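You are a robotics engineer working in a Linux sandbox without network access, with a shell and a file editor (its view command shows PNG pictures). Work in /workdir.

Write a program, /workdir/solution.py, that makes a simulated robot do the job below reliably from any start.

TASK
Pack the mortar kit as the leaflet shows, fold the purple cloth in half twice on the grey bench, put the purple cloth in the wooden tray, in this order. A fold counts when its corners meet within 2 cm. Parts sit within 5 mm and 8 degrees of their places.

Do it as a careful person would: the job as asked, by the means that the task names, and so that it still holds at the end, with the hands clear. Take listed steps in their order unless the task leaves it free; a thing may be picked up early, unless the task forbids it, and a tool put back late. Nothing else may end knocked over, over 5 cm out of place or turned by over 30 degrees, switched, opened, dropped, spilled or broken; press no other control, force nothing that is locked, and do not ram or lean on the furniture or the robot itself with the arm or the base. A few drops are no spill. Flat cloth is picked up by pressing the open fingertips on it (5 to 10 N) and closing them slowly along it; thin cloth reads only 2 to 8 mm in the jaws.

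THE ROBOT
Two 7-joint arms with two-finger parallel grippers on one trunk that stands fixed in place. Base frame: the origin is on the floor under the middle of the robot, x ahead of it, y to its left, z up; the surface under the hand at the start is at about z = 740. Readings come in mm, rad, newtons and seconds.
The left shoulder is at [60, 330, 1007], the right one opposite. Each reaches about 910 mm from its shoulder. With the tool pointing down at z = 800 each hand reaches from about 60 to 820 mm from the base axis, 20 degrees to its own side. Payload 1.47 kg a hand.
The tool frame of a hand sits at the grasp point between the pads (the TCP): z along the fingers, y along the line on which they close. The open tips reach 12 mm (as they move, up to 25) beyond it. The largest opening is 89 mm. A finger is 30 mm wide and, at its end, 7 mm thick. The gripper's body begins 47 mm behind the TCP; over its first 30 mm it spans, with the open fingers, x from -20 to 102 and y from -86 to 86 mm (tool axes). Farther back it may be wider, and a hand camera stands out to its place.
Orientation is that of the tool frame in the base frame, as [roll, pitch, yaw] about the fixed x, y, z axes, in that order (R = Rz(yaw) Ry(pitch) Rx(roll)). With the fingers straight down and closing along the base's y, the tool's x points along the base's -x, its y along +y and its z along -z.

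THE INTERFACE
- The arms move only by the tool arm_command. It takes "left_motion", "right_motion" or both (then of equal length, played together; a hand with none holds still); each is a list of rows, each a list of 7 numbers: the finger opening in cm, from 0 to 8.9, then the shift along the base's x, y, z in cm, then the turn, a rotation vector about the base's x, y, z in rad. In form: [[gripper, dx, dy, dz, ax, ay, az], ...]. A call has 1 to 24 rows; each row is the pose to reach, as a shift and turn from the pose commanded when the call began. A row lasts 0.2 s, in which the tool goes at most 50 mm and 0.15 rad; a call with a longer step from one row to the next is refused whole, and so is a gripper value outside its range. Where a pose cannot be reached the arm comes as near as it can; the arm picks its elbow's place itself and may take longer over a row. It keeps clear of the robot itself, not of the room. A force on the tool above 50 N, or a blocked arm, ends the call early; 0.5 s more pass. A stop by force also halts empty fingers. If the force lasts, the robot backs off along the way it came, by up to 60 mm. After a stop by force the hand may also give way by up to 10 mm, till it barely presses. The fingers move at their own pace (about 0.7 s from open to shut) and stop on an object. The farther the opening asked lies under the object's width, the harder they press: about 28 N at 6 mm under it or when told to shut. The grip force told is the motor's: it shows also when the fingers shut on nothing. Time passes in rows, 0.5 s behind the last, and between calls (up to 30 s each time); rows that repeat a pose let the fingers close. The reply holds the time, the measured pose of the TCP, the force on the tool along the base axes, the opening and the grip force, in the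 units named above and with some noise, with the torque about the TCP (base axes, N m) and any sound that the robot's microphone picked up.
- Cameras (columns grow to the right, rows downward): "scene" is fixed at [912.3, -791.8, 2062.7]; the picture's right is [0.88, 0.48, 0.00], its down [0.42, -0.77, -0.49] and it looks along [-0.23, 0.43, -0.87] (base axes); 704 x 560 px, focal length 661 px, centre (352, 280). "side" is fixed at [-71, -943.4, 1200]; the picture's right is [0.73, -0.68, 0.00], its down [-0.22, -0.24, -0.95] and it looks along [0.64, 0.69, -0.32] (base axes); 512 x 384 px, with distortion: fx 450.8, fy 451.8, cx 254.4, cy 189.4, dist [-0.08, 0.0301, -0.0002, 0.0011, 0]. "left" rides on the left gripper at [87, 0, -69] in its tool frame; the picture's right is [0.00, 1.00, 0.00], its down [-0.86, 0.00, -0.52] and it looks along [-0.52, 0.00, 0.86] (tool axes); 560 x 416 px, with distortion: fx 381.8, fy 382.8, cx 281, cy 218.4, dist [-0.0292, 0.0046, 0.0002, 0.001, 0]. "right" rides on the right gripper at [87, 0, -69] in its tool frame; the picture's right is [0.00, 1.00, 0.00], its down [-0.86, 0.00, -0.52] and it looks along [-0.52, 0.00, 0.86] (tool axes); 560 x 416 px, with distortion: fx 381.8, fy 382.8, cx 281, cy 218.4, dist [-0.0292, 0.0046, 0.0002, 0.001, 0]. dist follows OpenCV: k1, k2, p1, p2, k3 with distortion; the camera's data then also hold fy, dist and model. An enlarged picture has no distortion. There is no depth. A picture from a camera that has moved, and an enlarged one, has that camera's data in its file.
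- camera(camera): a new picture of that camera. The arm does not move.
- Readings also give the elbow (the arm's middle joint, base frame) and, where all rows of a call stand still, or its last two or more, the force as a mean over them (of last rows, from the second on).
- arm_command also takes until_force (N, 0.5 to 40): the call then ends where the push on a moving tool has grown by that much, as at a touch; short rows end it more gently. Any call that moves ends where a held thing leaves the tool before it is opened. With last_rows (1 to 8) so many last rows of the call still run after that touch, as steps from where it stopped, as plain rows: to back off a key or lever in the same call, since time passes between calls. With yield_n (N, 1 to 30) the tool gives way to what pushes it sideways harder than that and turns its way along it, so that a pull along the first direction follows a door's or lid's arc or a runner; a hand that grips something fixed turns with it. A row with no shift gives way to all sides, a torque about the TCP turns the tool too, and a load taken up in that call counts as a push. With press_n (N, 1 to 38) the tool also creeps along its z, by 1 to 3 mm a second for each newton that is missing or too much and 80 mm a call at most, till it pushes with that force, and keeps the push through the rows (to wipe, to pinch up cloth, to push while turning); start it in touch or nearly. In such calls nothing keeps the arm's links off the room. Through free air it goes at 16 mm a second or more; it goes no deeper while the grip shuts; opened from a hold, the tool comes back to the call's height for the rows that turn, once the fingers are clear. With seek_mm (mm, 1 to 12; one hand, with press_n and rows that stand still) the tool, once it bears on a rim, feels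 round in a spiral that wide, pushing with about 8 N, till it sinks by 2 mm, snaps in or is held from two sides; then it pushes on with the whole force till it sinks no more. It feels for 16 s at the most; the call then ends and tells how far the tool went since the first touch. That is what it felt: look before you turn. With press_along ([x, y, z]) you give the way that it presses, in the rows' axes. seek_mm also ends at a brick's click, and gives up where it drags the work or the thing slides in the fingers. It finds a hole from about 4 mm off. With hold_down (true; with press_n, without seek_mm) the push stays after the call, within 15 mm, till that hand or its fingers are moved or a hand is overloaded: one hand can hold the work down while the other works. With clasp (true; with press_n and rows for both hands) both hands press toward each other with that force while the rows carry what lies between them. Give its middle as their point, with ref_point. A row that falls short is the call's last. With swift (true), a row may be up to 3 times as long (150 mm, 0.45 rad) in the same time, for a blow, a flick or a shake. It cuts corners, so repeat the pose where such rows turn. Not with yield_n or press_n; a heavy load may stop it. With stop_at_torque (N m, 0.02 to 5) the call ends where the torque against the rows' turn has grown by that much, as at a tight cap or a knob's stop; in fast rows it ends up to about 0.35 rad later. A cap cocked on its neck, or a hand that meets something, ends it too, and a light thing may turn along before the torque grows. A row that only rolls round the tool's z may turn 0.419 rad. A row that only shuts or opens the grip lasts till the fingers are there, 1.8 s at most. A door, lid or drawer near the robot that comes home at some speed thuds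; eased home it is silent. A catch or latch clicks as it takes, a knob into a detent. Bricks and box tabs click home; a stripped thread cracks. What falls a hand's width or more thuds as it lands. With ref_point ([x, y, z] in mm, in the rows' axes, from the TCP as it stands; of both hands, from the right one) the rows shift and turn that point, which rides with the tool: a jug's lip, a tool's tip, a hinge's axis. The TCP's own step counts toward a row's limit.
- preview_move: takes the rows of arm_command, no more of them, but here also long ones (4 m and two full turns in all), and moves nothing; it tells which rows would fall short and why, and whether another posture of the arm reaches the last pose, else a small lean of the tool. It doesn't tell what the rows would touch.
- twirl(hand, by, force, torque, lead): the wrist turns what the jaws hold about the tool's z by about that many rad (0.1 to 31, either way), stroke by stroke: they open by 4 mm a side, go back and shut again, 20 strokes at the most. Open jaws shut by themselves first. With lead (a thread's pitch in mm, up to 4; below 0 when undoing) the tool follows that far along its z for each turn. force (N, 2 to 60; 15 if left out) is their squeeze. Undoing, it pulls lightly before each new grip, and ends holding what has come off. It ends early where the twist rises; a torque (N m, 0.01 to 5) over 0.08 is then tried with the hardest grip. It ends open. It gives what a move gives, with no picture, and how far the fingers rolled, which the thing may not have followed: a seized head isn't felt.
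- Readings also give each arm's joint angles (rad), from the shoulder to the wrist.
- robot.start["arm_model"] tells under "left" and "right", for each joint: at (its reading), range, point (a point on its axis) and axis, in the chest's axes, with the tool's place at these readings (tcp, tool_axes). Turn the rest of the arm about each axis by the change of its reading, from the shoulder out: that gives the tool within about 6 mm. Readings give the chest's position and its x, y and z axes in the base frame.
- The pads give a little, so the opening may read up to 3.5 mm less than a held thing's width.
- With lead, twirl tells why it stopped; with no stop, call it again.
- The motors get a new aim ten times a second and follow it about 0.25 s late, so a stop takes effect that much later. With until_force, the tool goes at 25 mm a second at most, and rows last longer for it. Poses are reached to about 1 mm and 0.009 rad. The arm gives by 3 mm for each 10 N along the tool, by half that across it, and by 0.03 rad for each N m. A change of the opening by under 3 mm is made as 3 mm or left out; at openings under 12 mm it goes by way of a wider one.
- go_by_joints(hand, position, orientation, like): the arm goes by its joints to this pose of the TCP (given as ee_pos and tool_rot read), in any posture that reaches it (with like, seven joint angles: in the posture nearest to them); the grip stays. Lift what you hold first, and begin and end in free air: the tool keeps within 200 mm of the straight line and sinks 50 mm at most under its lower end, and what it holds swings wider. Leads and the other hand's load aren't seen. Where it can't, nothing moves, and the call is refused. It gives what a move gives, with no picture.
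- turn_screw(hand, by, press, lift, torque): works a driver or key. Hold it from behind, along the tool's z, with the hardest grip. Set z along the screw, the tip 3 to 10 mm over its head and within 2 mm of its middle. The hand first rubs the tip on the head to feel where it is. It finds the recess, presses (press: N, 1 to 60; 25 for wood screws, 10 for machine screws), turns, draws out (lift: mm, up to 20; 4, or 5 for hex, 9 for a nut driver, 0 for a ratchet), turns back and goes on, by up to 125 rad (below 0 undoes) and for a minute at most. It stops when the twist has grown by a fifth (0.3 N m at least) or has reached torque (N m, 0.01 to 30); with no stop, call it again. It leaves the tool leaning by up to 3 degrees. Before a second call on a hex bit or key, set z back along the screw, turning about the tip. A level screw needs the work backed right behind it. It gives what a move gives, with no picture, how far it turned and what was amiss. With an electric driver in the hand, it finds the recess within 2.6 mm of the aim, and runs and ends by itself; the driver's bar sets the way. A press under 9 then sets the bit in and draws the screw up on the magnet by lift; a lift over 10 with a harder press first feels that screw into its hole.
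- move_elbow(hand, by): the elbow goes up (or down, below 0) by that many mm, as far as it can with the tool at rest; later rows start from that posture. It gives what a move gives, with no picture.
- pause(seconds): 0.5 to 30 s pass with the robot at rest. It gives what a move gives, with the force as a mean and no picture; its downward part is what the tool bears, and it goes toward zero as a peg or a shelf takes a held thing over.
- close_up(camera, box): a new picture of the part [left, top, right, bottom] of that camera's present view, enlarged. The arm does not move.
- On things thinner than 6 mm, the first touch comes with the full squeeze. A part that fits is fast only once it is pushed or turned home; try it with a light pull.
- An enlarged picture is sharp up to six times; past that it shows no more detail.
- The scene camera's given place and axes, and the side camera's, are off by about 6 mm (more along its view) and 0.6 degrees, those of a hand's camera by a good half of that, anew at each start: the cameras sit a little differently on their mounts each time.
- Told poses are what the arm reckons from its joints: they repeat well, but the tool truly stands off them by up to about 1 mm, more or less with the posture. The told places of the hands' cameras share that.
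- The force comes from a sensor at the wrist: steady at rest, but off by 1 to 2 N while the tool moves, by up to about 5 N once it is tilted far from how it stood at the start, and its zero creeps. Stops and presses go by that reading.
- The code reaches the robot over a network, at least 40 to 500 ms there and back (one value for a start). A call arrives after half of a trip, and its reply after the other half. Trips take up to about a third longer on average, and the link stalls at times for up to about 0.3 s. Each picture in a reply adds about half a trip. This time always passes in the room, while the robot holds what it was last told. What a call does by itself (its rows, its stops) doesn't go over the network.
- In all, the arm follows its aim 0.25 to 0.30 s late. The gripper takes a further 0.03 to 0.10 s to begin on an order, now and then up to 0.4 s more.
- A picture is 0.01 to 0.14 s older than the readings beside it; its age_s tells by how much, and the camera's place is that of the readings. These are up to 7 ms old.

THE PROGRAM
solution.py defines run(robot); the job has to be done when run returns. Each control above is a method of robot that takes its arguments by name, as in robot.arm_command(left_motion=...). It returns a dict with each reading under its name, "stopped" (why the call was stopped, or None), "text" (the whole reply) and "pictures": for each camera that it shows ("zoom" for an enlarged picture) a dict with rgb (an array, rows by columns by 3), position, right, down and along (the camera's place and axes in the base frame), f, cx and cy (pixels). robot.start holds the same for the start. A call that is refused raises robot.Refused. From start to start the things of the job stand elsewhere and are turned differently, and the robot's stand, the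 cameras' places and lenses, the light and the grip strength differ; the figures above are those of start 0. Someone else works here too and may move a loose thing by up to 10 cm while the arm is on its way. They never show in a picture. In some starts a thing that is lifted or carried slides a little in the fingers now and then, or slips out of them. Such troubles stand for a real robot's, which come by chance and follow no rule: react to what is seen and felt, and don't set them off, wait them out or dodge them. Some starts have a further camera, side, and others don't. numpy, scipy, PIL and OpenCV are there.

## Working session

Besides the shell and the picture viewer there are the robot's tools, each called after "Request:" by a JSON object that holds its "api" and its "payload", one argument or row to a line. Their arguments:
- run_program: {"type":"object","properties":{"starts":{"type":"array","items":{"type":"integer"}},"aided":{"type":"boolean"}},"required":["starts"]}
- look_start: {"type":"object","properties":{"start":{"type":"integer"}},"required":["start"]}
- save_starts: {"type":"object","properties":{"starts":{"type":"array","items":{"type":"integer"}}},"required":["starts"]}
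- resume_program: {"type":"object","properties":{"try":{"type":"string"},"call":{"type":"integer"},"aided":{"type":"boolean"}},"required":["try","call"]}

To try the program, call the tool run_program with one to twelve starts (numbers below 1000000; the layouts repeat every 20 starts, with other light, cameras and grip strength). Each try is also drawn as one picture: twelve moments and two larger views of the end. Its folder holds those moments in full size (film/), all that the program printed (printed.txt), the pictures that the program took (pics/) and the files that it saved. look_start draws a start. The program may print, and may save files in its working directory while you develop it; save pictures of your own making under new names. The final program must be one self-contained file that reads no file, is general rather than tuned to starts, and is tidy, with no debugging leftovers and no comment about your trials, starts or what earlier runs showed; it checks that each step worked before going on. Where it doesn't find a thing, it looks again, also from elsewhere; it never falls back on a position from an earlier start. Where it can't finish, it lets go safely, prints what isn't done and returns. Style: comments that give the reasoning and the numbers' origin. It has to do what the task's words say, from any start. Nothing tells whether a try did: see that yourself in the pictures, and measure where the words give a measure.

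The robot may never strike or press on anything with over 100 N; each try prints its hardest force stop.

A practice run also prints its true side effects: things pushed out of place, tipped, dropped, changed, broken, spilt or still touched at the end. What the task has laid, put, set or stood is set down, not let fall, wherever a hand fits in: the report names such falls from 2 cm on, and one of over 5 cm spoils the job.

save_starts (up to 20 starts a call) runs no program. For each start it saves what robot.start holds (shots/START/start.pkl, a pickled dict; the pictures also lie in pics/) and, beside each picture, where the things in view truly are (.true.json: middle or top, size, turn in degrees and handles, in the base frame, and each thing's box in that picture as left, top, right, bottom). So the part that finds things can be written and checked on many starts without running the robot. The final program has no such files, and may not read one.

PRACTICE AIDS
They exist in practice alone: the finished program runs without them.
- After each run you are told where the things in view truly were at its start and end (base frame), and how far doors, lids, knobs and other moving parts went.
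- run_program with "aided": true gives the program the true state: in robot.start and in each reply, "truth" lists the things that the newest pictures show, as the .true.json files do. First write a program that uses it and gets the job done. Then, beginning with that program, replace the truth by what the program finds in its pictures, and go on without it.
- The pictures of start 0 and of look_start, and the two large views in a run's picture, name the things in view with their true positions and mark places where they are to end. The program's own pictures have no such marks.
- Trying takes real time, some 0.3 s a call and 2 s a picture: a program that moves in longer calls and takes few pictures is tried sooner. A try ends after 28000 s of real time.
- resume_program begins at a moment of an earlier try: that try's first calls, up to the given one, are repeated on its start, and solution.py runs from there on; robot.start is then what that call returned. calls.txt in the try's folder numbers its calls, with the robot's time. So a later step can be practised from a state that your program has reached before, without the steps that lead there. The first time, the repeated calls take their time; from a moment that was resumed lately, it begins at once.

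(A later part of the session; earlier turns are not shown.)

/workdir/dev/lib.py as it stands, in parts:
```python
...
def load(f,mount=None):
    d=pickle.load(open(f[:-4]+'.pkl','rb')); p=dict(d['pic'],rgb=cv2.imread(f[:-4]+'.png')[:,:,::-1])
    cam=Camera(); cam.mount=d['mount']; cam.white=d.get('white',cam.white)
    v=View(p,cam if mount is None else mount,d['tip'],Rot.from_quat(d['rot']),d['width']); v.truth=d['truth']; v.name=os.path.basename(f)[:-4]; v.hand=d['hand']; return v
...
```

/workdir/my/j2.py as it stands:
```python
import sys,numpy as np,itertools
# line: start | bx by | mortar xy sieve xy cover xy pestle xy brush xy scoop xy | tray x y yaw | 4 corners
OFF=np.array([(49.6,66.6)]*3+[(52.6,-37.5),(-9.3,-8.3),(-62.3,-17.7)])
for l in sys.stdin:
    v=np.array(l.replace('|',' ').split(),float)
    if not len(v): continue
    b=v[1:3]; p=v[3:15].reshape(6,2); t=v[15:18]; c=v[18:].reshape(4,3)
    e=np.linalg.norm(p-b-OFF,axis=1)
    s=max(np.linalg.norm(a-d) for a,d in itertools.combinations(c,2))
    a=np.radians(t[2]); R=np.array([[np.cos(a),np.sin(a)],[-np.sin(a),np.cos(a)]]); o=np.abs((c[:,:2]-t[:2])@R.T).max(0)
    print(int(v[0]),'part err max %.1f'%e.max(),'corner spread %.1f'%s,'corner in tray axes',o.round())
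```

View /workdir/my/m.png

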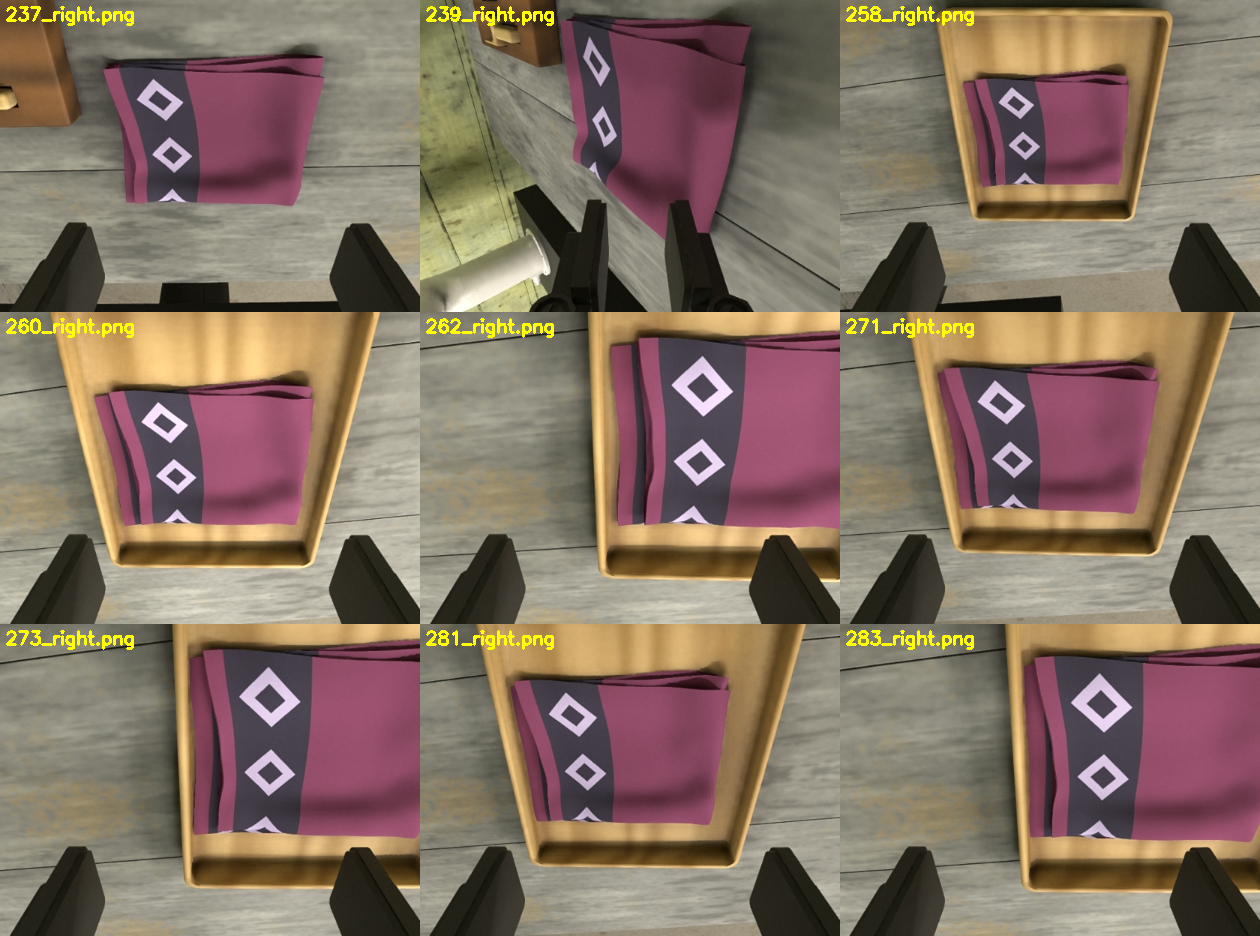

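Request:
{"api": "run_program", "payload": {
  "starts": [232,233,234,235,236,237,238,239,244,249,253,256]
}}

```text
start 232: the program ran to its end; ended at 523 s after 250 calls; force stops 0; side effects: none; picture: runs/092_start232/film.png
truly, at the start (base frame, mm): brass mortar middle [585.0, 514.0, 762.0], turned 56.0 degrees; cup sieve middle [554.0, 342.0, 754.0], turned 91.0 degrees; knobbed cover middle [539.0, 223.0, 754.0], turned 62.0 degrees; brass pestle middle [431.0, 375.0, 751.0], turned -65.0 degrees; small brush middle [423.0, 216.0, 747.0], turned 9.0 degrees; powder scoop middle [458.0, 86.0, 748.0], turned -91.0 degrees; purple cloth middle [676.0, -19.0, 741.0], its own corners [[524.0, -201.0, 741.0], [807.0, -208.0, 741.0], [822.0, 155.0, 741.0], [539.0, 162.0, 741.0]], 100% lying open; grey bench top [720.0, 0.0, 740.0], turned -90.0 degrees; wipe tray top [682.0, -400.0, 745.0], turned -93.0 degrees; kit board middle [687.0, 328.0, 754.0], turned -90.0 degrees; wooden tray middle [682.0, -400.0, 755.0], turned -93.0 degrees
truly, at the end (base frame, mm): brass mortar middle [736.0, 394.0, 774.0], turned 56.0 degrees; cup sieve middle [737.0, 394.0, 797.0], turned 16.0 degrees; knobbed cover middle [737.0, 394.0, 818.0], turned 62.0 degrees; brass pestle middle [739.0, 291.0, 770.0], turned -90.0 degrees; small brush middle [678.0, 320.0, 770.0], turned -90.0 degrees; powder scoop middle [625.0, 309.0, 771.0], turned -90.0 degrees; purple cloth middle [686.0, -397.0, 750.0], its own corners [[761.0, -318.0, 757.0], [755.0, -314.0, 752.0], [757.0, -313.0, 748.0], [756.0, -319.0, 746.0]], 27% lying open; grey bench top [720.0, 0.0, 740.0], turned -90.0 degrees; wipe tray top [682.0, -400.0, 745.0], turned -93.0 degrees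; wooden tray middle [682.0, -400.0, 755.0], turned -93.0 degrees; kit board middle [687.0, 328.0, 754.0], turned -90.0 degrees
The job is done.

start 233: the program ran to its end; ended at 558 s after 253 calls; force stops 0; side effects: none; picture: runs/092_start233/film.png
truly, at the start (base frame, mm): brass mortar middle [377.0, 415.0, 762.0], turned 178.0 degrees; cup sieve middle [390.0, 298.0, 754.0], turned 89.0 degrees; knobbed cover middle [388.0, 495.0, 754.0], turned 169.0 degrees; brass pestle middle [250.0, 411.0, 751.0], turned 95.0 degrees; small brush middle [314.0, 242.0, 747.0], turned -103.0 degrees; powder scoop middle [241.0, 251.0, 748.0], turned -79.0 degrees; purple cloth middle [517.0, 7.0, 741.0], its own corners [[343.0, -155.0, 741.0], [623.0, -197.0, 741.0], [682.0, 162.0, 741.0], [402.0, 203.0, 741.0]], 100% lying open; grey bench top [570.0, 0.0, 740.0], turned -90.0 degrees; wipe tray top [551.0, -394.0, 745.0], turned -105.0 degrees; wooden tray middle [551.0, -394.0, 755.0], turned -105.0 degrees
truly, at the end (base frame, mm): brass mortar middle [586.0, 394.0, 774.0], turned 178.0 degrees; cup sieve middle [586.0, 394.0, 797.0], turned 31.0 degrees; knobbed cover middle [587.0, 394.0, 818.0], turned 169.0 degrees; brass pestle middle [590.0, 289.0, 770.0], turned -90.0 degrees; small brush middle [528.0, 320.0, 770.0], turned -90.0 degrees; powder scoop middle [475.0, 309.0, 771.0], turned -90.0 degrees; purple cloth middle [549.0, -393.0, 750.0], its own corners [[635.0, -329.0, 756.0], [632.0, -326.0, 751.0], [639.0, -325.0, 748.0], [636.0, -334.0, 746.0]], 28% lying open; grey bench top [570.0, 0.0, 740.0], turned -90.0 degrees; wipe tray top [551.0, -394.0, 745.0], turned -105.0 degrees; wooden tray middle [551.0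, -394.0, 755.0], turned -105.0 degrees; kit board middle [537.0, 328.0, 754.0], turned -90.0 degrees
The job is done.

start 234: the program ran to its end; ended at 558 s after 251 calls; force stops 0; side effects: none; picture: runs/092_start234/film.png
truly, at the start (base frame, mm): brass mortar middle [638.0, 470.0, 762.0], turned 99.0 degrees; cup sieve middle [415.0, 199.0, 754.0], turned -25.0 degrees; knobbed cover middle [399.0, 486.0, 754.0], turned -56.0 degrees; brass pestle middle [493.0, 373.0, 751.0], turned 80.0 degrees; small brush middle [528.0, 205.0, 747.0], turned 165.0 degrees; powder scoop middle [429.0, -18.0, 748.0], turned 137.0 degrees; purple cloth middle [665.0, -69.0, 741.0], its own corners [[506.0, -246.0, 741.0], [789.0, -263.0, 741.0], [817.0, 99.0, 741.0], [534.0, 117.0, 741.0]], 100% lying open; grey bench top [720.0, -50.0, 740.0], turned -90.0 degrees; wipe tray top [718.0, -461.0, 745.0], turned -103.0 degrees; kit board middle [687.0, 278.0, 754.0], turned -90.0 degrees
truly, at the end (base frame, mm): brass mortar middle [737.0, 345.0, 774.0], turned 101.0 degrees; cup sieve middle [737.0, 344.0, 797.0], turned -28.0 degrees; knobbed cover middle [737.0, 345.0, 818.0], turned -56.0 degrees; brass pestle middle [740.0, 240.0, 770.0], turned -90.0 degrees; small brush middle [678.0, 269.0, 770.0], turned -91.0 degrees; powder scoop middle [625.0, 259.0, 771.0], turned -90.0 degrees; purple cloth middle [722.0, -463.0, 750.0], its own corners [[810.0, -398.0, 758.0], [805.0, -394.0, 752.0], [809.0, -394.0, 748.0], [806.0, -400.0, 746.0]], 27% lying open; grey bench top [720.0, -50.0, 740.0], turned -90.0 degrees; wipe tray top [718.0, -462.0, 745.0], turned -103.0 degrees; wooden tray middle [718.0, -462.0, 755.0], turned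 -103.0 degrees; kit board middle [687.0, 277.0, 754.0], turned -90.0 degrees
The job is done.

start 235: the program ran to its end; ended at 488 s after 236 calls; force stops 0; side effects: none; picture: runs/092_start235/film.png
truly, at the start (base frame, mm): brass mortar middle [337.0, 468.0, 762.0], turned -6.0 degrees; cup sieve middle [515.0, 455.0, 754.0], turned 116.0 degrees; knobbed cover middle [415.0, 151.0, 754.0], turned 178.0 degrees; brass pestle middle [416.0, 332.0, 751.0], turned 128.0 degrees; small brush middle [305.0, 149.0, 747.0], turned 94.0 degrees; powder scoop middle [379.0, 33.0, 748.0], turned 115.0 degrees; purple cloth middle [564.0, -79.0, 741.0], its own corners [[403.0, -253.0, 741.0], [685.0, -274.0, 741.0], [718.0, 87.0, 741.0], [436.0, 108.0, 741.0]], 100% lying open; grey bench top [620.0, -50.0, 740.0], turned -90.0 degrees; wipe tray top [545.0, -454.0, 745.0], turned -119.0 degrees; kit board middle [587.0, 278.0, 754.0], turned -90.0 degrees; wooden tray middle [545.0, -454.0, 755.0], turned -119.0 degrees
truly, at the end (base frame, mm): brass mortar middle [638.0, 344.0, 774.0], turned -7.0 degrees; cup sieve middle [638.0, 345.0, 797.0], turned 118.0 degrees; knobbed cover middle [638.0, 344.0, 818.0], turned 178.0 degrees; brass pestle middle [640.0, 239.0, 770.0], turned 90.0 degrees; small brush middle [579.0, 268.0, 770.0], turned -91.0 degrees; powder scoop middle [525.0, 258.0, 771.0], turned -90.0 degrees; purple cloth middle [542.0, -451.0, 750.0], its own corners [[639.0, -411.0, 759.0], [637.0, -401.0, 753.0], [642.0, -403.0, 748.0], [639.0, -408.0, 746.0]], 28% lying open; grey bench top [620.0, -50.0, 740.0], turned -90.0 degrees; wipe tray top [545.0, -454.0, 745.0], turned -119.0 degrees; wooden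 tray middle [545.0, -454.0, 755.0], turned -119.0 degrees; kit board middle [587.0, 277.0, 754.0], turned -90.0 degrees
The job is done.

start 236: the program ran to its end; ended at 511 s after 239 calls; force stops 0; side effects: none; picture: runs/092_start236/film.png
truly, at the start (base frame, mm): brass mortar middle [457.0, 472.0, 762.0], turned -68.0 degrees; cup sieve middle [437.0, 280.0, 754.0], turned 90.0 degrees; knobbed cover middle [346.0, 174.0, 754.0], turned 167.0 degrees; brass pestle middle [378.0, 336.0, 751.0], turned 83.0 degrees; small brush middle [292.0, 335.0, 747.0], turned 119.0 degrees; powder scoop middle [369.0, 0.0, 748.0], turned -2.0 degrees; purple cloth middle [579.0, -48.0, 741.0], its own corners [[411.0, -216.0, 741.0], [692.0, -247.0, 741.0], [738.0, 113.0, 741.0], [456.0, 144.0, 741.0]], 100% lying open; grey bench top [620.0, -50.0, 740.0], turned -90.0 degrees; wipe tray top [618.0, -420.0, 745.0], turned -104.0 degrees; kit board middle [587.0, 278.0, 754.0], turned -90.0 degrees
truly, at the end (base frame, mm): brass mortar middle [638.0, 344.0, 774.0], turned -69.0 degrees; cup sieve middle [637.0, 345.0, 797.0], turned 30.0 degrees; knobbed cover middle [637.0, 344.0, 818.0], turned 167.0 degrees; brass pestle middle [639.0, 240.0, 770.0], turned -90.0 degrees; small brush middle [577.0, 270.0, 770.0], turned -90.0 degrees; powder scoop middle [525.0, 260.0, 771.0], turned -90.0 degrees; purple cloth middle [621.0, -419.0, 750.0], its own corners [[711.0, -354.0, 757.0], [707.0, -352.0, 752.0], [710.0, -352.0, 748.0], [707.0, -358.0, 746.0]], 27% lying open; grey bench top [620.0, -50.0, 740.0], turned -90.0 degrees; wipe tray top [618.0, -420.0, 745.0], turned -104.0 degrees; wooden tray middle [618.0, -420.0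, 755.0], turned -104.0 degrees; kit board middle [587.0, 278.0, 754.0], turned -90.0 degrees
The job is done.

start 237: the program ran to its end; ended at 605 s after 259 calls; force stops 0; side effects: none; picture: runs/092_start237/film.png
truly, at the start (base frame, mm): brass mortar middle [390.0, 412.0, 762.0], turned 37.0 degrees; cup sieve middle [493.0, 412.0, 754.0], turned 82.0 degrees; knobbed cover middle [485.0, 306.0, 754.0], turned 95.0 degrees; brass pestle middle [371.0, 556.0, 751.0], turned -144.0 degrees; small brush middle [385.0, 299.0, 747.0], turned -51.0 degrees; powder scoop middle [411.0, 108.0, 748.0], turned 49.0 degrees; purple cloth middle [636.0, 29.0, 741.0], its own corners [[483.0, -152.0, 741.0], [766.0, -161.0, 741.0], [783.0, 202.0, 741.0], [499.0, 210.0, 741.0]], 100% lying open; grey bench top [670.0, 50.0, 740.0], turned -90.0 degrees; wipe tray top [673.0, -351.0, 745.0], turned -74.0 degrees; kit board middle [637.0, 378.0, 754.0], turned -90.0 degrees; wooden tray middle [673.0, -351.0, 755.0], turned -74.0 degrees
truly, at the end (base frame, mm): brass mortar middle [687.0, 444.0, 774.0], turned 37.0 degrees; cup sieve middle [687.0, 444.0, 797.0], turned 23.0 degrees; knobbed cover middle [687.0, 444.0, 818.0], turned 95.0 degrees; brass pestle middle [689.0, 341.0, 770.0], turned -91.0 degrees; small brush middle [628.0, 370.0, 770.0], turned -90.0 degrees; powder scoop middle [574.0, 359.0, 771.0], turned -90.0 degrees; purple cloth middle [698.0, -347.0, 750.0], its own corners [[727.0, -241.0, 758.0], [725.0, -242.0, 750.0], [729.0, -240.0, 748.0], [732.0, -248.0, 746.0]], 27% lying open; grey bench top [670.0, 50.0, 740.0], turned -90.0 degrees; wipe tray top [673.0, -351.0, 745.0], turned -74.0 degrees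; wooden tray middle [673.0, -351.0, 755.0], turned -74.0 degrees; kit board middle [637.0, 378.0, 754.0], turned -90.0 degrees
The job is done.

start 238: the program ran to its end; ended at 575 s after 235 calls; force stops 0; side effects: none; picture: runs/092_start238/film.png
truly, at the start (base frame, mm): brass mortar middle [508.0, 440.0, 762.0], turned -49.0 degrees; cup sieve middle [313.0, 455.0, 754.0], turned 15.0 degrees; knobbed cover middle [275.0, 67.0, 754.0], turned 180.0 degrees; brass pestle middle [352.0, 337.0, 751.0], turned 118.0 degrees; small brush middle [373.0, 164.0, 747.0], turned -122.0 degrees; powder scoop middle [304.0, -77.0, 748.0], turned -157.0 degrees; purple cloth middle [515.0, -119.0, 741.0], its own corners [[357.0, -295.0, 741.0], [639.0, -313.0, 741.0], [667.0, 50.0, 741.0], [384.0, 67.0, 741.0]], 100% lying open; grey bench top [570.0, -100.0, 740.0], turned -90.0 degrees; wipe tray top [411.0, -502.0, 745.0], turned -66.0 degrees; kit leaflet middle [753.0, 283.0, 873.0], turned -94.0 degrees; kit board middle [537.0, 228.0, 754.0], turned -90.0 degrees; wooden tray middle [411.0, -502.0, 755.0], turned -66.0 degrees
truly, at the end (base frame, mm): brass mortar middle [586.0, 294.0, 774.0], turned -49.0 degrees; cup sieve middle [587.0, 294.0, 797.0], turned 14.0 degrees; knobbed cover middle [587.0, 294.0, 818.0], turned 180.0 degrees; brass pestle middle [590.0, 189.0, 770.0], turned 92.0 degrees; small brush middle [529.0, 219.0, 770.0], turned -90.0 degrees; powder scoop middle [475.0, 210.0, 771.0], turned -90.0 degrees; purple cloth middle [416.0, -498.0, 750.0], its own corners [[445.0, -391.0, 756.0], [444.0, -393.0, 749.0], [449.0, -393.0, 748.0], [450.0, -400.0, 746.0]], 27% lying open; grey bench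 top [570.0, -100.0, 740.0], turned -90.0 degrees; wipe tray top [411.0, -502.0, 745.0], turned -66.0 degrees; wooden tray middle [411.0, -502.0, 755.0], turned -66.0 degrees; kit board middle [537.0, 228.0, 754.0], turned -90.0 degrees; kit leaflet middle [753.0, 283.0, 873.0], turned -94.0 degrees
The job is done.

start 239: the program ran to its end; ended at 504 s after 246 calls; force stops 0; side effects: none; picture: runs/092_start239/film.png
truly, at the start (base frame, mm): brass mortar middle [446.0, 418.0, 762.0], turned 20.0 degrees; cup sieve middle [393.0, 317.0, 754.0], turned 90.0 degrees; knobbed cover middle [434.0, 240.0, 754.0], turned 85.0 degrees; brass pestle middle [363.0, 476.0, 751.0], turned -90.0 degrees; small brush middle [313.0, 196.0, 747.0], turned -64.0 degrees; powder scoop middle [342.0, -1.0, 748.0], turned -173.0 degrees; purple cloth middle [567.0, -1.0, 741.0], its own corners [[399.0, -168.0, 741.0], [680.0, -201.0, 741.0], [728.0, 159.0, 741.0], [446.0, 191.0, 741.0]], 100% lying open; grey bench top [620.0, 0.0, 740.0], turned -90.0 degrees; wipe tray top [531.0, -381.0, 745.0], turned -115.0 degrees; kit board middle [587.0, 328.0, 754.0], turned -90.0 degrees; wooden tray middle [531.0, -381.0, 755.0], turned -115.0 degrees
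truly, at the end (base frame, mm): brass mortar middle [637.0, 395.0, 774.0], turned -25.0 degrees; cup sieve middle [638.0, 395.0, 797.0], turned 90.0 degrees; knobbed cover middle [637.0, 394.0, 818.0], turned 85.0 degrees; brass pestle middle [640.0, 289.0, 770.0], turned 90.0 degrees; small brush middle [578.0, 320.0, 770.0], turned -90.0 degrees; powder scoop middle [525.0, 309.0, 771.0], turned -90.0 degrees; purple cloth middle [529.0, -379.0, 750.0], its own corners [[629.0, -330.0, 756.0], [623.0, -323.0, 751.0], [624.0, -323.0, 748.0], [620.0, -327.0, 746.0]], 27% lying open; grey bench top [620.0, 0.0, 740.0], turned -90.0 degrees; wipe tray top [531.0, -381.0, 745.0], turned -115.0 degrees; wooden tray middle [531.0, -381.0, 755.0], turned -115.0 degrees; kit board middle [587.0, 328.0, 754.0], turned -90.0 degrees
The job is done.

start 244: the program ran to its end; ended at 509 s after 238 calls; force stops 0; side effects: none; picture: runs/092_start244/film.png
truly, at the start (base frame, mm): brass mortar middle [533.0, 458.0, 762.0], turned 109.0 degrees; cup sieve middle [337.0, 235.0, 754.0], turned -91.0 degrees; knobbed cover middle [378.0, 127.0, 754.0], turned -105.0 degrees; brass pestle middle [368.0, 399.0, 751.0], turned 16.0 degrees; small brush middle [279.0, 122.0, 747.0], turned 77.0 degrees; powder scoop middle [337.0, -7.0, 748.0], turned 92.0 degrees; purple cloth middle [531.0, -132.0, 741.0], its own corners [[360.0, -297.0, 741.0], [640.0, -333.0, 741.0], [694.0, 25.0, 741.0], [413.0, 63.0, 741.0]], 100% lying open; grey bench top [570.0, -100.0, 740.0], turned -90.0 degrees; wipe tray top [475.0, -450.0, 745.0], turned -80.0 degrees; kit board middle [537.0, 228.0, 754.0], turned -90.0 degrees; wooden tray middle [475.0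, -450.0, 755.0], turned -80.0 degrees; kit leaflet middle [798.0, 249.0, 873.0], turned -86.0 degrees
truly, at the end (base frame, mm): brass mortar middle [587.0, 294.0, 774.0], turned 109.0 degrees; cup sieve middle [587.0, 294.0, 797.0], turned -91.0 degrees; knobbed cover middle [587.0, 294.0, 818.0], turned -105.0 degrees; brass pestle middle [590.0, 189.0, 770.0], turned -90.0 degrees; small brush middle [528.0, 219.0, 770.0], turned -90.0 degrees; powder scoop middle [475.0, 209.0, 771.0], turned -90.0 degrees; purple cloth middle [474.0, -456.0, 751.0], its own corners [[518.0, -353.0, 757.0], [519.0, -358.0, 749.0], [521.0, -357.0, 748.0], [523.0, -365.0, 746.0]], 27% lying open; grey bench top [570.0, -100.0, 740.0], turned -90.0 degrees; wipe tray top [475.0, -450.0, 745.0], turned -80.0 degrees; wooden tray middle [475.0, -450.0, 755.0], turned -80.0 degrees; kit board middle [537.0, 228.0, 754.0], turned -90.0 degrees
The job is done.

start 249: the program ran to its end; ended at 499 s after 246 calls; force stops 0; side effects: none; picture: runs/092_start249/film.png
truly, at the start (base frame, mm): brass mortar middle [372.0, 303.0, 762.0], turned 136.0 degrees; cup sieve middle [449.0, 218.0, 754.0], turned 92.0 degrees; knobbed cover middle [430.0, 101.0, 754.0], turned 107.0 degrees; brass pestle middle [331.0, 64.0, 751.0], turned -134.0 degrees; small brush middle [325.0, 182.0, 747.0], turned -137.0 degrees; powder scoop middle [343.0, -82.0, 748.0], turned -172.0 degrees; purple cloth middle [566.0, -169.0, 741.0], its own corners [[407.0, -345.0, 741.0], [689.0, -363.0, 741.0], [717.0, 0.0, 741.0], [434.0, 17.0, 741.0]], 100% lying open; grey bench top [620.0, -150.0, 740.0], turned -90.0 degrees; wipe tray top [432.0, -495.0, 745.0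], turned -95.0 degrees; kit board middle [587.0, 178.0, 754.0], turned -90.0 degrees; wooden tray middle [432.0, -495.0, 755.0], turned -95.0 degrees; kit leaflet middle [829.0, 237.0, 873.0], turned -88.0 degrees
truly, at the end (base frame, mm): brass mortar middle [636.0, 244.0, 774.0], turned 136.0 degrees; cup sieve middle [637.0, 245.0, 797.0], turned 17.0 degrees; knobbed cover middle [638.0, 245.0, 818.0], turned 107.0 degrees; brass pestle middle [640.0, 141.0, 770.0], turned 91.0 degrees; small brush middle [579.0, 169.0, 770.0], turned -89.0 degrees; powder scoop middle [525.0, 159.0, 771.0], turned -90.0 degrees; purple cloth middle [427.0, -494.0, 750.0], its own corners [[498.0, -413.0, 759.0], [494.0, -409.0, 752.0], [498.0, -409.0, 748.0], [496.0, -415.0, 746.0]], 26% lying open; grey bench top [620.0, -150.0, 740.0], turned -90.0 degrees; wipe tray top [432.0, -495.0, 745.0], turned -95.0 degrees; wooden tray middle [432.0, -495.0, 755.0], turned -95.0 degrees; kit board middle [587.0, 178.0, 754.0], turned -90.0 degrees
The job is done.

start 253: the program ran to its end; ended at 630 s after 252 calls; force stops 0; side effects: none; picture: runs/092_start253/film.png
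truly, at the start (base frame, mm): brass mortar middle [377.0, 415.0, 762.0], turned 178.0 degrees; cup sieve middle [390.0, 298.0, 754.0], turned 89.0 degrees; knobbed cover middle [388.0, 495.0, 754.0], turned 169.0 degrees; brass pestle middle [250.0, 411.0, 751.0], turned 95.0 degrees; small brush middle [314.0, 242.0, 747.0], turned -103.0 degrees; powder scoop middle [241.0, 251.0, 748.0], turned -79.0 degrees; purple cloth middle [517.0, 7.0, 741.0], its own corners [[343.0, -155.0, 741.0], [623.0, -197.0, 741.0], [682.0, 162.0, 741.0], [402.0, 203.0, 741.0]], 100% lying open; grey bench top [570.0, 0.0, 740.0], turned -90.0 degrees; wipe tray top [551.0, -394.0, 745.0], turned -105.0 degrees; kit board middle [537.0, 328.0, 754.0], turned -90.0 degrees
truly, at the end (base frame, mm): brass mortar middle [587.0, 394.0, 774.0], turned 178.0 degrees; cup sieve middle [586.0, 394.0, 797.0], turned 30.0 degrees; knobbed cover middle [587.0, 393.0, 818.0], turned 169.0 degrees; brass pestle middle [589.0, 288.0, 770.0], turned -90.0 degrees; small brush middle [529.0, 319.0, 770.0], turned -90.0 degrees; powder scoop middle [475.0, 310.0, 771.0], turned -90.0 degrees; purple cloth middle [543.0, -394.0, 750.0], its own corners [[622.0, -319.0, 758.0], [620.0, -319.0, 750.0], [623.0, -318.0, 748.0], [623.0, -326.0, 746.0]], 27% lying open; grey bench top [570.0, 0.0, 740.0], turned -90.0 degrees; wipe tray top [551.0, -394.0, 745.0], turned -105.0 degrees; wooden tray middle [551.0, -394.0, 755.0], turned -105.0 degrees; kit board middle [537.0, 328.0, 754.0], turned -90.0 degrees
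The job is done.

start 256: the program ran to its end; ended at 613 s after 265 calls; force stops 0; side effects: none; picture: runs/092_start256/film.png
truly, at the start (base frame, mm): brass mortar middle [457.0, 472.0, 762.0], turned -68.0 degrees; cup sieve middle [437.0, 280.0, 754.0], turned 90.0 degrees; knobbed cover middle [346.0, 174.0, 754.0], turned 167.0 degrees; brass pestle middle [378.0, 336.0, 751.0], turned 83.0 degrees; small brush middle [292.0, 335.0, 747.0], turned 119.0 degrees; powder scoop middle [369.0, 0.0, 748.0], turned -2.0 degrees; purple cloth middle [579.0, -48.0, 741.0], its own corners [[411.0, -216.0, 741.0], [692.0, -247.0, 741.0], [738.0, 113.0, 741.0], [456.0, 144.0, 741.0]], 100% lying open; grey bench top [620.0, -50.0, 740.0], turned -90.0 degrees; wipe tray top [618.0, -420.0, 745.0], turned -104.0 degrees; kit board middle [587.0, 278.0, 754.0], turned -90.0 degrees; wooden tray middle [618.0, -420.0, 755.0], turned -104.0 degrees
truly, at the end (base frame, mm): brass mortar middle [637.0, 344.0, 774.0], turned -68.0 degrees; cup sieve middle [637.0, 345.0, 797.0], turned 34.0 degrees; knobbed cover middle [637.0, 345.0, 818.0], turned 167.0 degrees; brass pestle middle [640.0, 238.0, 770.0], turned -90.0 degrees; small brush middle [578.0, 268.0, 770.0], turned -90.0 degrees; powder scoop middle [525.0, 260.0, 771.0], turned -90.0 degrees; purple cloth middle [611.0, -419.0, 750.0], its own corners [[697.0, -350.0, 757.0], [691.0, -346.0, 752.0], [695.0, -346.0, 748.0], [693.0, -351.0, 746.0]], 27% lying open; grey bench top [620.0, -50.0, 740.0], turned -90.0 degrees; wipe tray top [618.0, -420.0, 745.0], turned -104.0 degrees; wooden tray middle [618.0, -420.0, 755.0], turned -104.0 degrees; kit board middle [587.0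, 278.0, 754.0], turned -90.0 degrees; kit leaflet middle [803.0, 382.0, 873.0], turned -86.0 degrees
The job is done.
```

```bash
cd /workdir; python my/j2.py <<'E'
232 687 328|736 394 737 394 737 394 739 291 678 320 625 309|682 -400 -93|761 -318 757 755 -314 752 757 -313 748 756 -319 746
233 537 328|586 394 586 394 587 394 590 289 528 320 475 309|551 -394 -105|635 -329 756 632 -326 751 639 -325 748 636 -334 746
234 687 277|737 345 737 344 737 345 740 240 678 269 625 259|718 -462 -103|810 -398 758 805 -394 752 809 -394 748 806 -400 746
235 587 277|638 344 638 345 638 344 640 239 579 268 525 258|545 -454 -119|639 -411 759 637 -401 753 642 -403 748 639 -408 746
236 587 278|638 344 637 345 637 344 639 240 577 270 525 260|618 -420 -104|711 -354 757 707 -352 752 710 -352 748 707 -358 746
237 637 378|687 444 687 444 687 444 689 341 628 370 574 359|673 -351 -74|727 -241 758 725 -242 750 729 -240 748 732 -248 746
238 537 228|586 294 587 294 587 294 590 189 529 219 475 210|411 -502 -66|445 -391 756 444 -393 749 449 -393 748 450 -400 746
239 587 328|637 395 638 395 637 394 640 289 578 320 525 309|531 -381 -115|629 -330 756 623 -323 751 624 -323 748 620 -327 746
244 537 228|587 294 587 294 587 294 590 189 528 219 475 209|475 -450 -80|518 -353 757 519 -358 749 521 -357 748 523 -365 746
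249 587 178|636 244 637 245 638 245 640 141 579 169 525 159|432 -495 -95|498 -413 759 494 -409 752 498 -409 748 496 -415 746
253 537 328|587 394 586 394 587 393 589 288 529 319 475 310|551 -394 -105|622 -319 758 620 -319 750 623 -318 748 623 -326 746
256 587 278|637 344 637 345 637 345 640 238 578 268 525 260|618 -420 -104|697 -350 757 691 -346 752 695 -346 748 693 -351 746
E
python - <<'E'
# which parts were looked for again (three wide views in a row), from the tries' own pictures
import glob,json,numpy as np,re
for d in sorted(glob.glob('/workdir/runs/09[12]_*')):
    z=[]
    for f in sorted(glob.glob(d+'/pics/*_left.json')):
        j=json.load(open(f)); z.append((f.split('/')[-1][:3],round(j['position'][2])))
    wide=[n for n,h in z if abs(h-1034)<4]
    print(d[-3:],len(z),wide)
E
```

```text
232 part err max 1.3 corner spread 12.1 corner in tray axes [91. 75.]
233 part err max 1.6 corner spread 11.2 corner in tray axes [89. 67.]
234 part err max 1.5 corner spread 12.8 corner in tray axes [87. 75.]
235 part err max 2.0 corner spread 13.9 corner in tray axes [92. 61.]
236 part err max 1.5 corner spread 12.4 corner in tray axes [88. 74.]
237 part err max 1.5 corner spread 14.8 corner in tray axes [91. 85.]
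238 part err max 1.6 corner spread 14.4 corner in tray axes [88. 79.]
239 part err max 1.6 corner spread 13.8 corner in tray axes [92. 67.]
244 part err max 1.6 corner spread 17.0 corner in tray axes [88. 62.]
249 part err max 1.5 corner spread 13.3 corner in tray axes [91. 59.]
253 part err max 2.6 corner spread 13.9 corner in tray axes [92. 52.]
256 part err max 2.5 corner spread 11.7 corner in tray axes [90. 60.]
220 39 ['178', '201']
221 41 ['190', '213']
222 39 ['184', '208']
223 39 ['177', '200']
224 41 ['195', '218']
225 41 ['196', '219']
226 39 ['183', '206']
227 43 ['101', '104', '106', '197', '220']
228 39 ['182', '205']
229 41 ['187', '210']
230 41 ['203', '226']
231 43 ['080', '083', '086', '192', '215']
232 42 ['195', '218']
233 43 ['121', '123', '126', '199', '222']
234 43 ['121', '123', '126', '196', '219']
235 39 ['178', '201']
236 39 ['183', '207']
237 45 ['199', '222']
238 39 ['180', '204']
239 39 ['178', '201']
244 39 ['181', '205']
249 41 ['189', '212']
253 43 ['122', '124', '126', '198', '221']
256 43 ['120', '122', '124', '210', '232']
```

```bash
cd /workdir && python - <<'E'
import glob,cv2,numpy as np,json
rows=[]
for s,n in (('227','101'),('231','080'),('233','121'),('234','121'),('253','122'),('256','120')):
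    d=glob.glob(f'/workdir/runs/09[12]_start{s}')[0]
    fs=sorted(glob.glob(d+'/pics/*_left.png')); k=[f.split('/')[-1][:3] for f in fs].index(n)
    I=[]
    for f in fs[k-2:k+2]:
        i=cv2.resize(cv2.imread(f),(300,223)); cv2.putText(i,s+' '+f.split('/')[-1][:3],(5,20),0,0.6,(0,255,255),2); I.append(i)
    rows.append(np.hstack(I))
    print(s,[ (f.split('/')[-1][:3],np.round(json.load(open(f[:-4]+'.json'))['position']).astype(int).tolist()) for f in fs[k-2:k+1]])
cv2.imwrite('/workdir/my/m.png',np.vstack(rows))
E
```

```text
227 [('091', [637, 214, 960]), ('093', [430, 22, 918]), ('101', [352, 81, 1034])]
231 [('070', [687, 215, 946]), ('072', [451, 170, 917]), ('080', [444, 160, 1034])]
233 [('109', [586, 314, 982]), ('113', [242, 489, 911]), ('121', [310, 212, 1034])]
234 [('109', [735, 266, 982]), ('113', [506, 451, 911]), ('121', [469, 197, 1034])]
253 [('109', [586, 314, 982]), ('113', [244, 488, 912]), ('122', [279, 230, 1034])]
256 [('108', [636, 266, 982]), ('112', [387, 414, 911]), ('120', [377, 164, 1034])]
```

View /workdir/my/m.png

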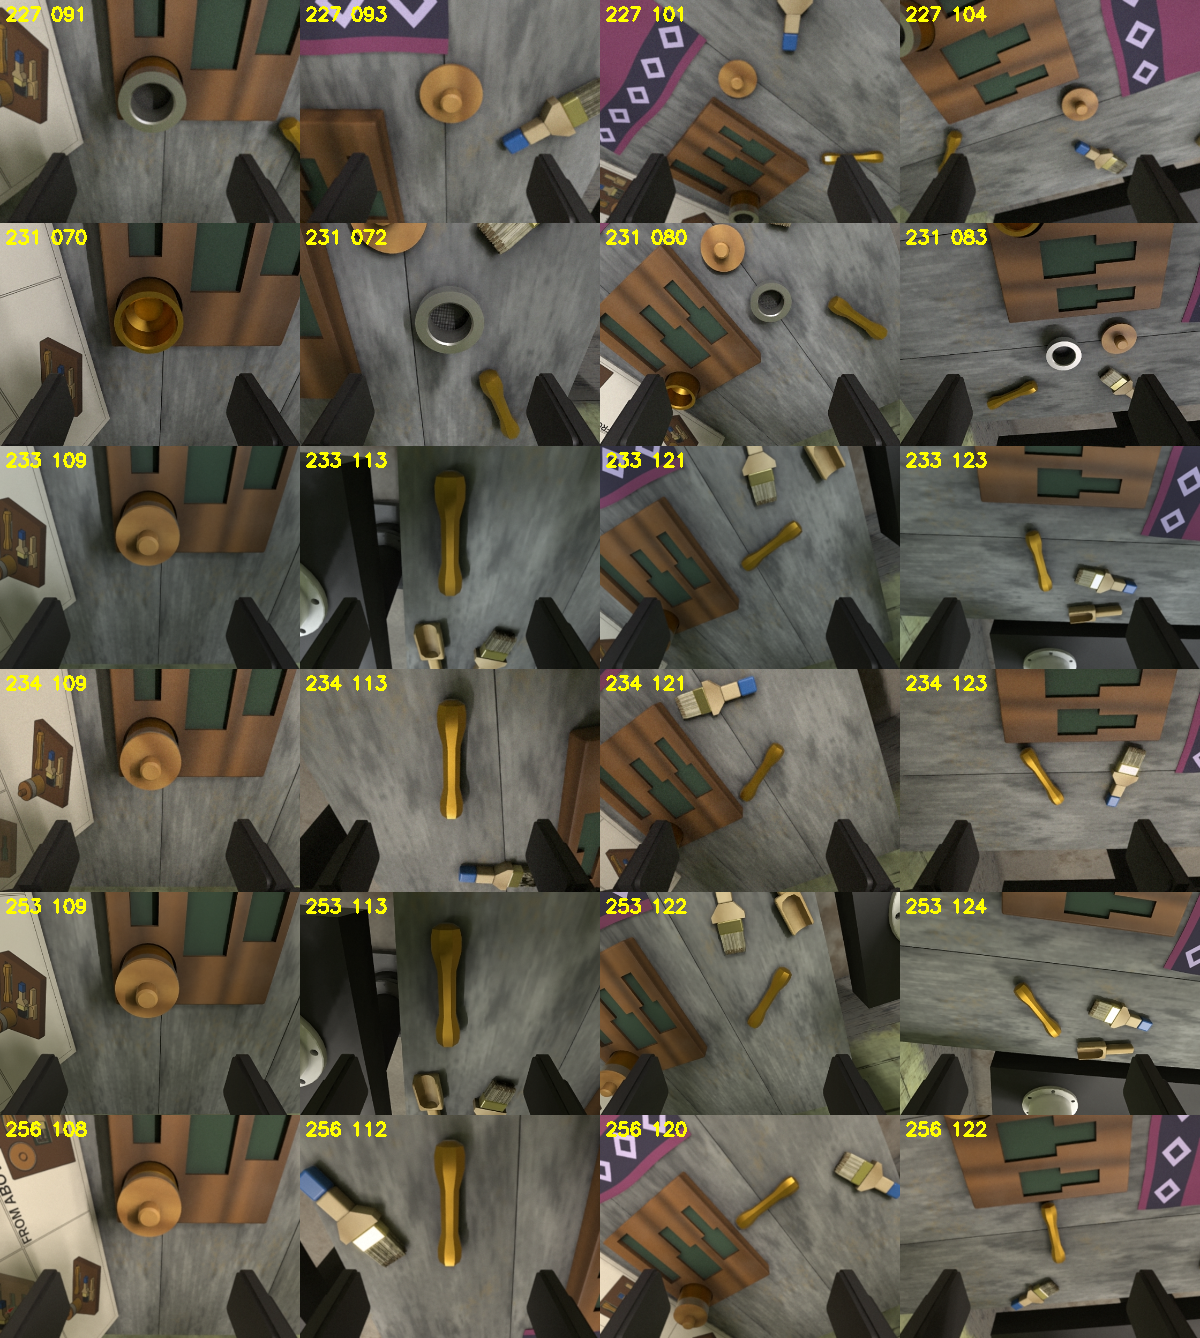

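```bash
cd /workdir; python - <<'E'
import glob,re,collections
C=collections.Counter(); N=collections.Counter(); L=collections.defaultdict(list)
for d in sorted(glob.glob('/workdir/runs/0*')):
    r=int(d.split('/')[-1][:3])
    if r not in (33,34,37,46,47,80,81,86,87): continue
    try: lines=open(d+'/log.txt').read().splitlines()
    except: continue
    last=None
    for l in lines:
        m=re.match(r'\d+ pick (\w+) True',l)
        if m:
            if last: C[last]+=1; L[last].append(d.split('start')[-1])
            last=m[1]; N[last]+=1
        elif 'in_hand' in l: last=None
print(C,N); print(dict(L))
E
grep -h "left the tool" -r runs/08[0167]_*/log.txt | cut -c1-200 | head -20
```

```text
Counter({'brush': 7, 'pestle': 4, 'mortar': 4, 'scoop': 3, 'sieve': 2}) Counter({'brush': 87, 'pestle': 84, 'mortar': 82, 'scoop': 81, 'sieve': 80, 'cover': 78})
{'pestle': ['24', '28', '146', '190'], 'mortar': ['45', '48', '129', '190'], 'brush': ['48', '48', '130', '130', '189', '192', '197'], 'scoop': ['54', '149', '188'], 'sieve': ['188', '198']}
STOP 103.0 stopped in row 7 (left hand): the held thing left the tool; the commanded pose is now the measured o ('left', [477.0, 323.0, 812.0], [637.0, 244.0, 813.0, -90.0], [0.7, 0.0, -0.7, 2.4, 0.0,
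STOP 239.8 stopped in row 10 (left hand): the held thing left the tool; the commanded pose is now the measured  ('left', [429.0, 243.0, 785.0], [528.0, 243.0, 785.0, 90.0], [0.2, -0.0, 0.0, 2.6, -0.0,
STOP 268.8 stopped in row 4 (left hand): the held thing left the tool; the commanded pose is now the measured o ('left', [404.0, 238.0, 769.0], [528.0, 244.0, 785.0, 90.0], [0.2, -0.0, 0.1, 2.7, 0.0, 
STOP 201.9 stopped in row 8 (left hand): the held thing left the tool; the commanded pose is now the measured o ('left', [590.0, 291.0, 793.0], [590.0, 291.0, 792.0, -90.0], [0.5, 0.4, -0.4, 2.0, 0.3,
STOP 336.8 stopped in row 5 (left hand): the held thing left the tool; the commanded pose is now the measured o ('left', [377.0, -11.0, 761.0], [539.0, 176.0, 787.0, 89.0], [1.7, 0.5, -0.9, 2.2, 0.6, 
STOP 137.9 stopped in row 7 (left hand): the held thing left the tool; the commanded pose is now the measured o ('left', [484.0, 367.0, 795.0], [636.0, 394.0, 824.0, -90.0], [0.0, 0.1, -0.1, 2.4, 0.0,
STOP 327.2 stopped in row 16 (left hand): the held thing left the tool; the commanded pose is now the measured  ('left', [475.0, 323.0, 791.0], [525.0, 323.0, 787.0, 90.0], [-0.0, 0.1, 0.1, 2.4, 0.0, 
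STOP 279.5 stopped in row 11 (left hand): the held thing left the tool; the commanded pose is now the measured  ('left', [477.0, 145.0, 791.0], [578.0, 144.0, 785.0, 90.0], [0.6, 0.2, -0.2, 2.3, 0.0, 
STOP 124.6 stopped in row 11 (left hand): the held thing left the tool; the commanded pose is now the measured  ('left', [587.0, 395.0, 812.0], [587.0, 345.0, 812.0, -90.0], [-0.0, 0.4, -0.1, 2.0, 0.0
STOP 291.8 stopped in row 7 (left hand): the held thing left the tool; the commanded pose is now the measured o ('left', [397.0, 400.0, 792.0], [590.0, 241.0, 792.0, -90.0], [-0.1, -0.1, -0.1, 2.7, -0
STOP 258.8 stopped in row 15 (left hand): the held thing left the tool; the commanded pose is now the measured  ('left', [566.0, 292.0, 787.0], [678.0, 293.0, 784.0, -90.0], [-0.2, 0.4, 0.3, 2.1, -0.1
STOP 262.9 stopped in row 7 (left hand): the held thing left the tool; the commanded pose is now the measured o ('left', [493.0, 332.0, 767.0], [628.0, 345.0, 783.0, 90.0], [0.0, 0.2, -0.0, 2.4, 0.0, 
STOP 156.1 stopped in row 10 (left hand): the held thing left the tool; the commanded pose is now the measured  ('left', [465.0, 426.0, 767.0], [587.0, 294.0, 824.0, -90.0], [0.0, 0.2, -0.3, 2.4, 0.1,
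```

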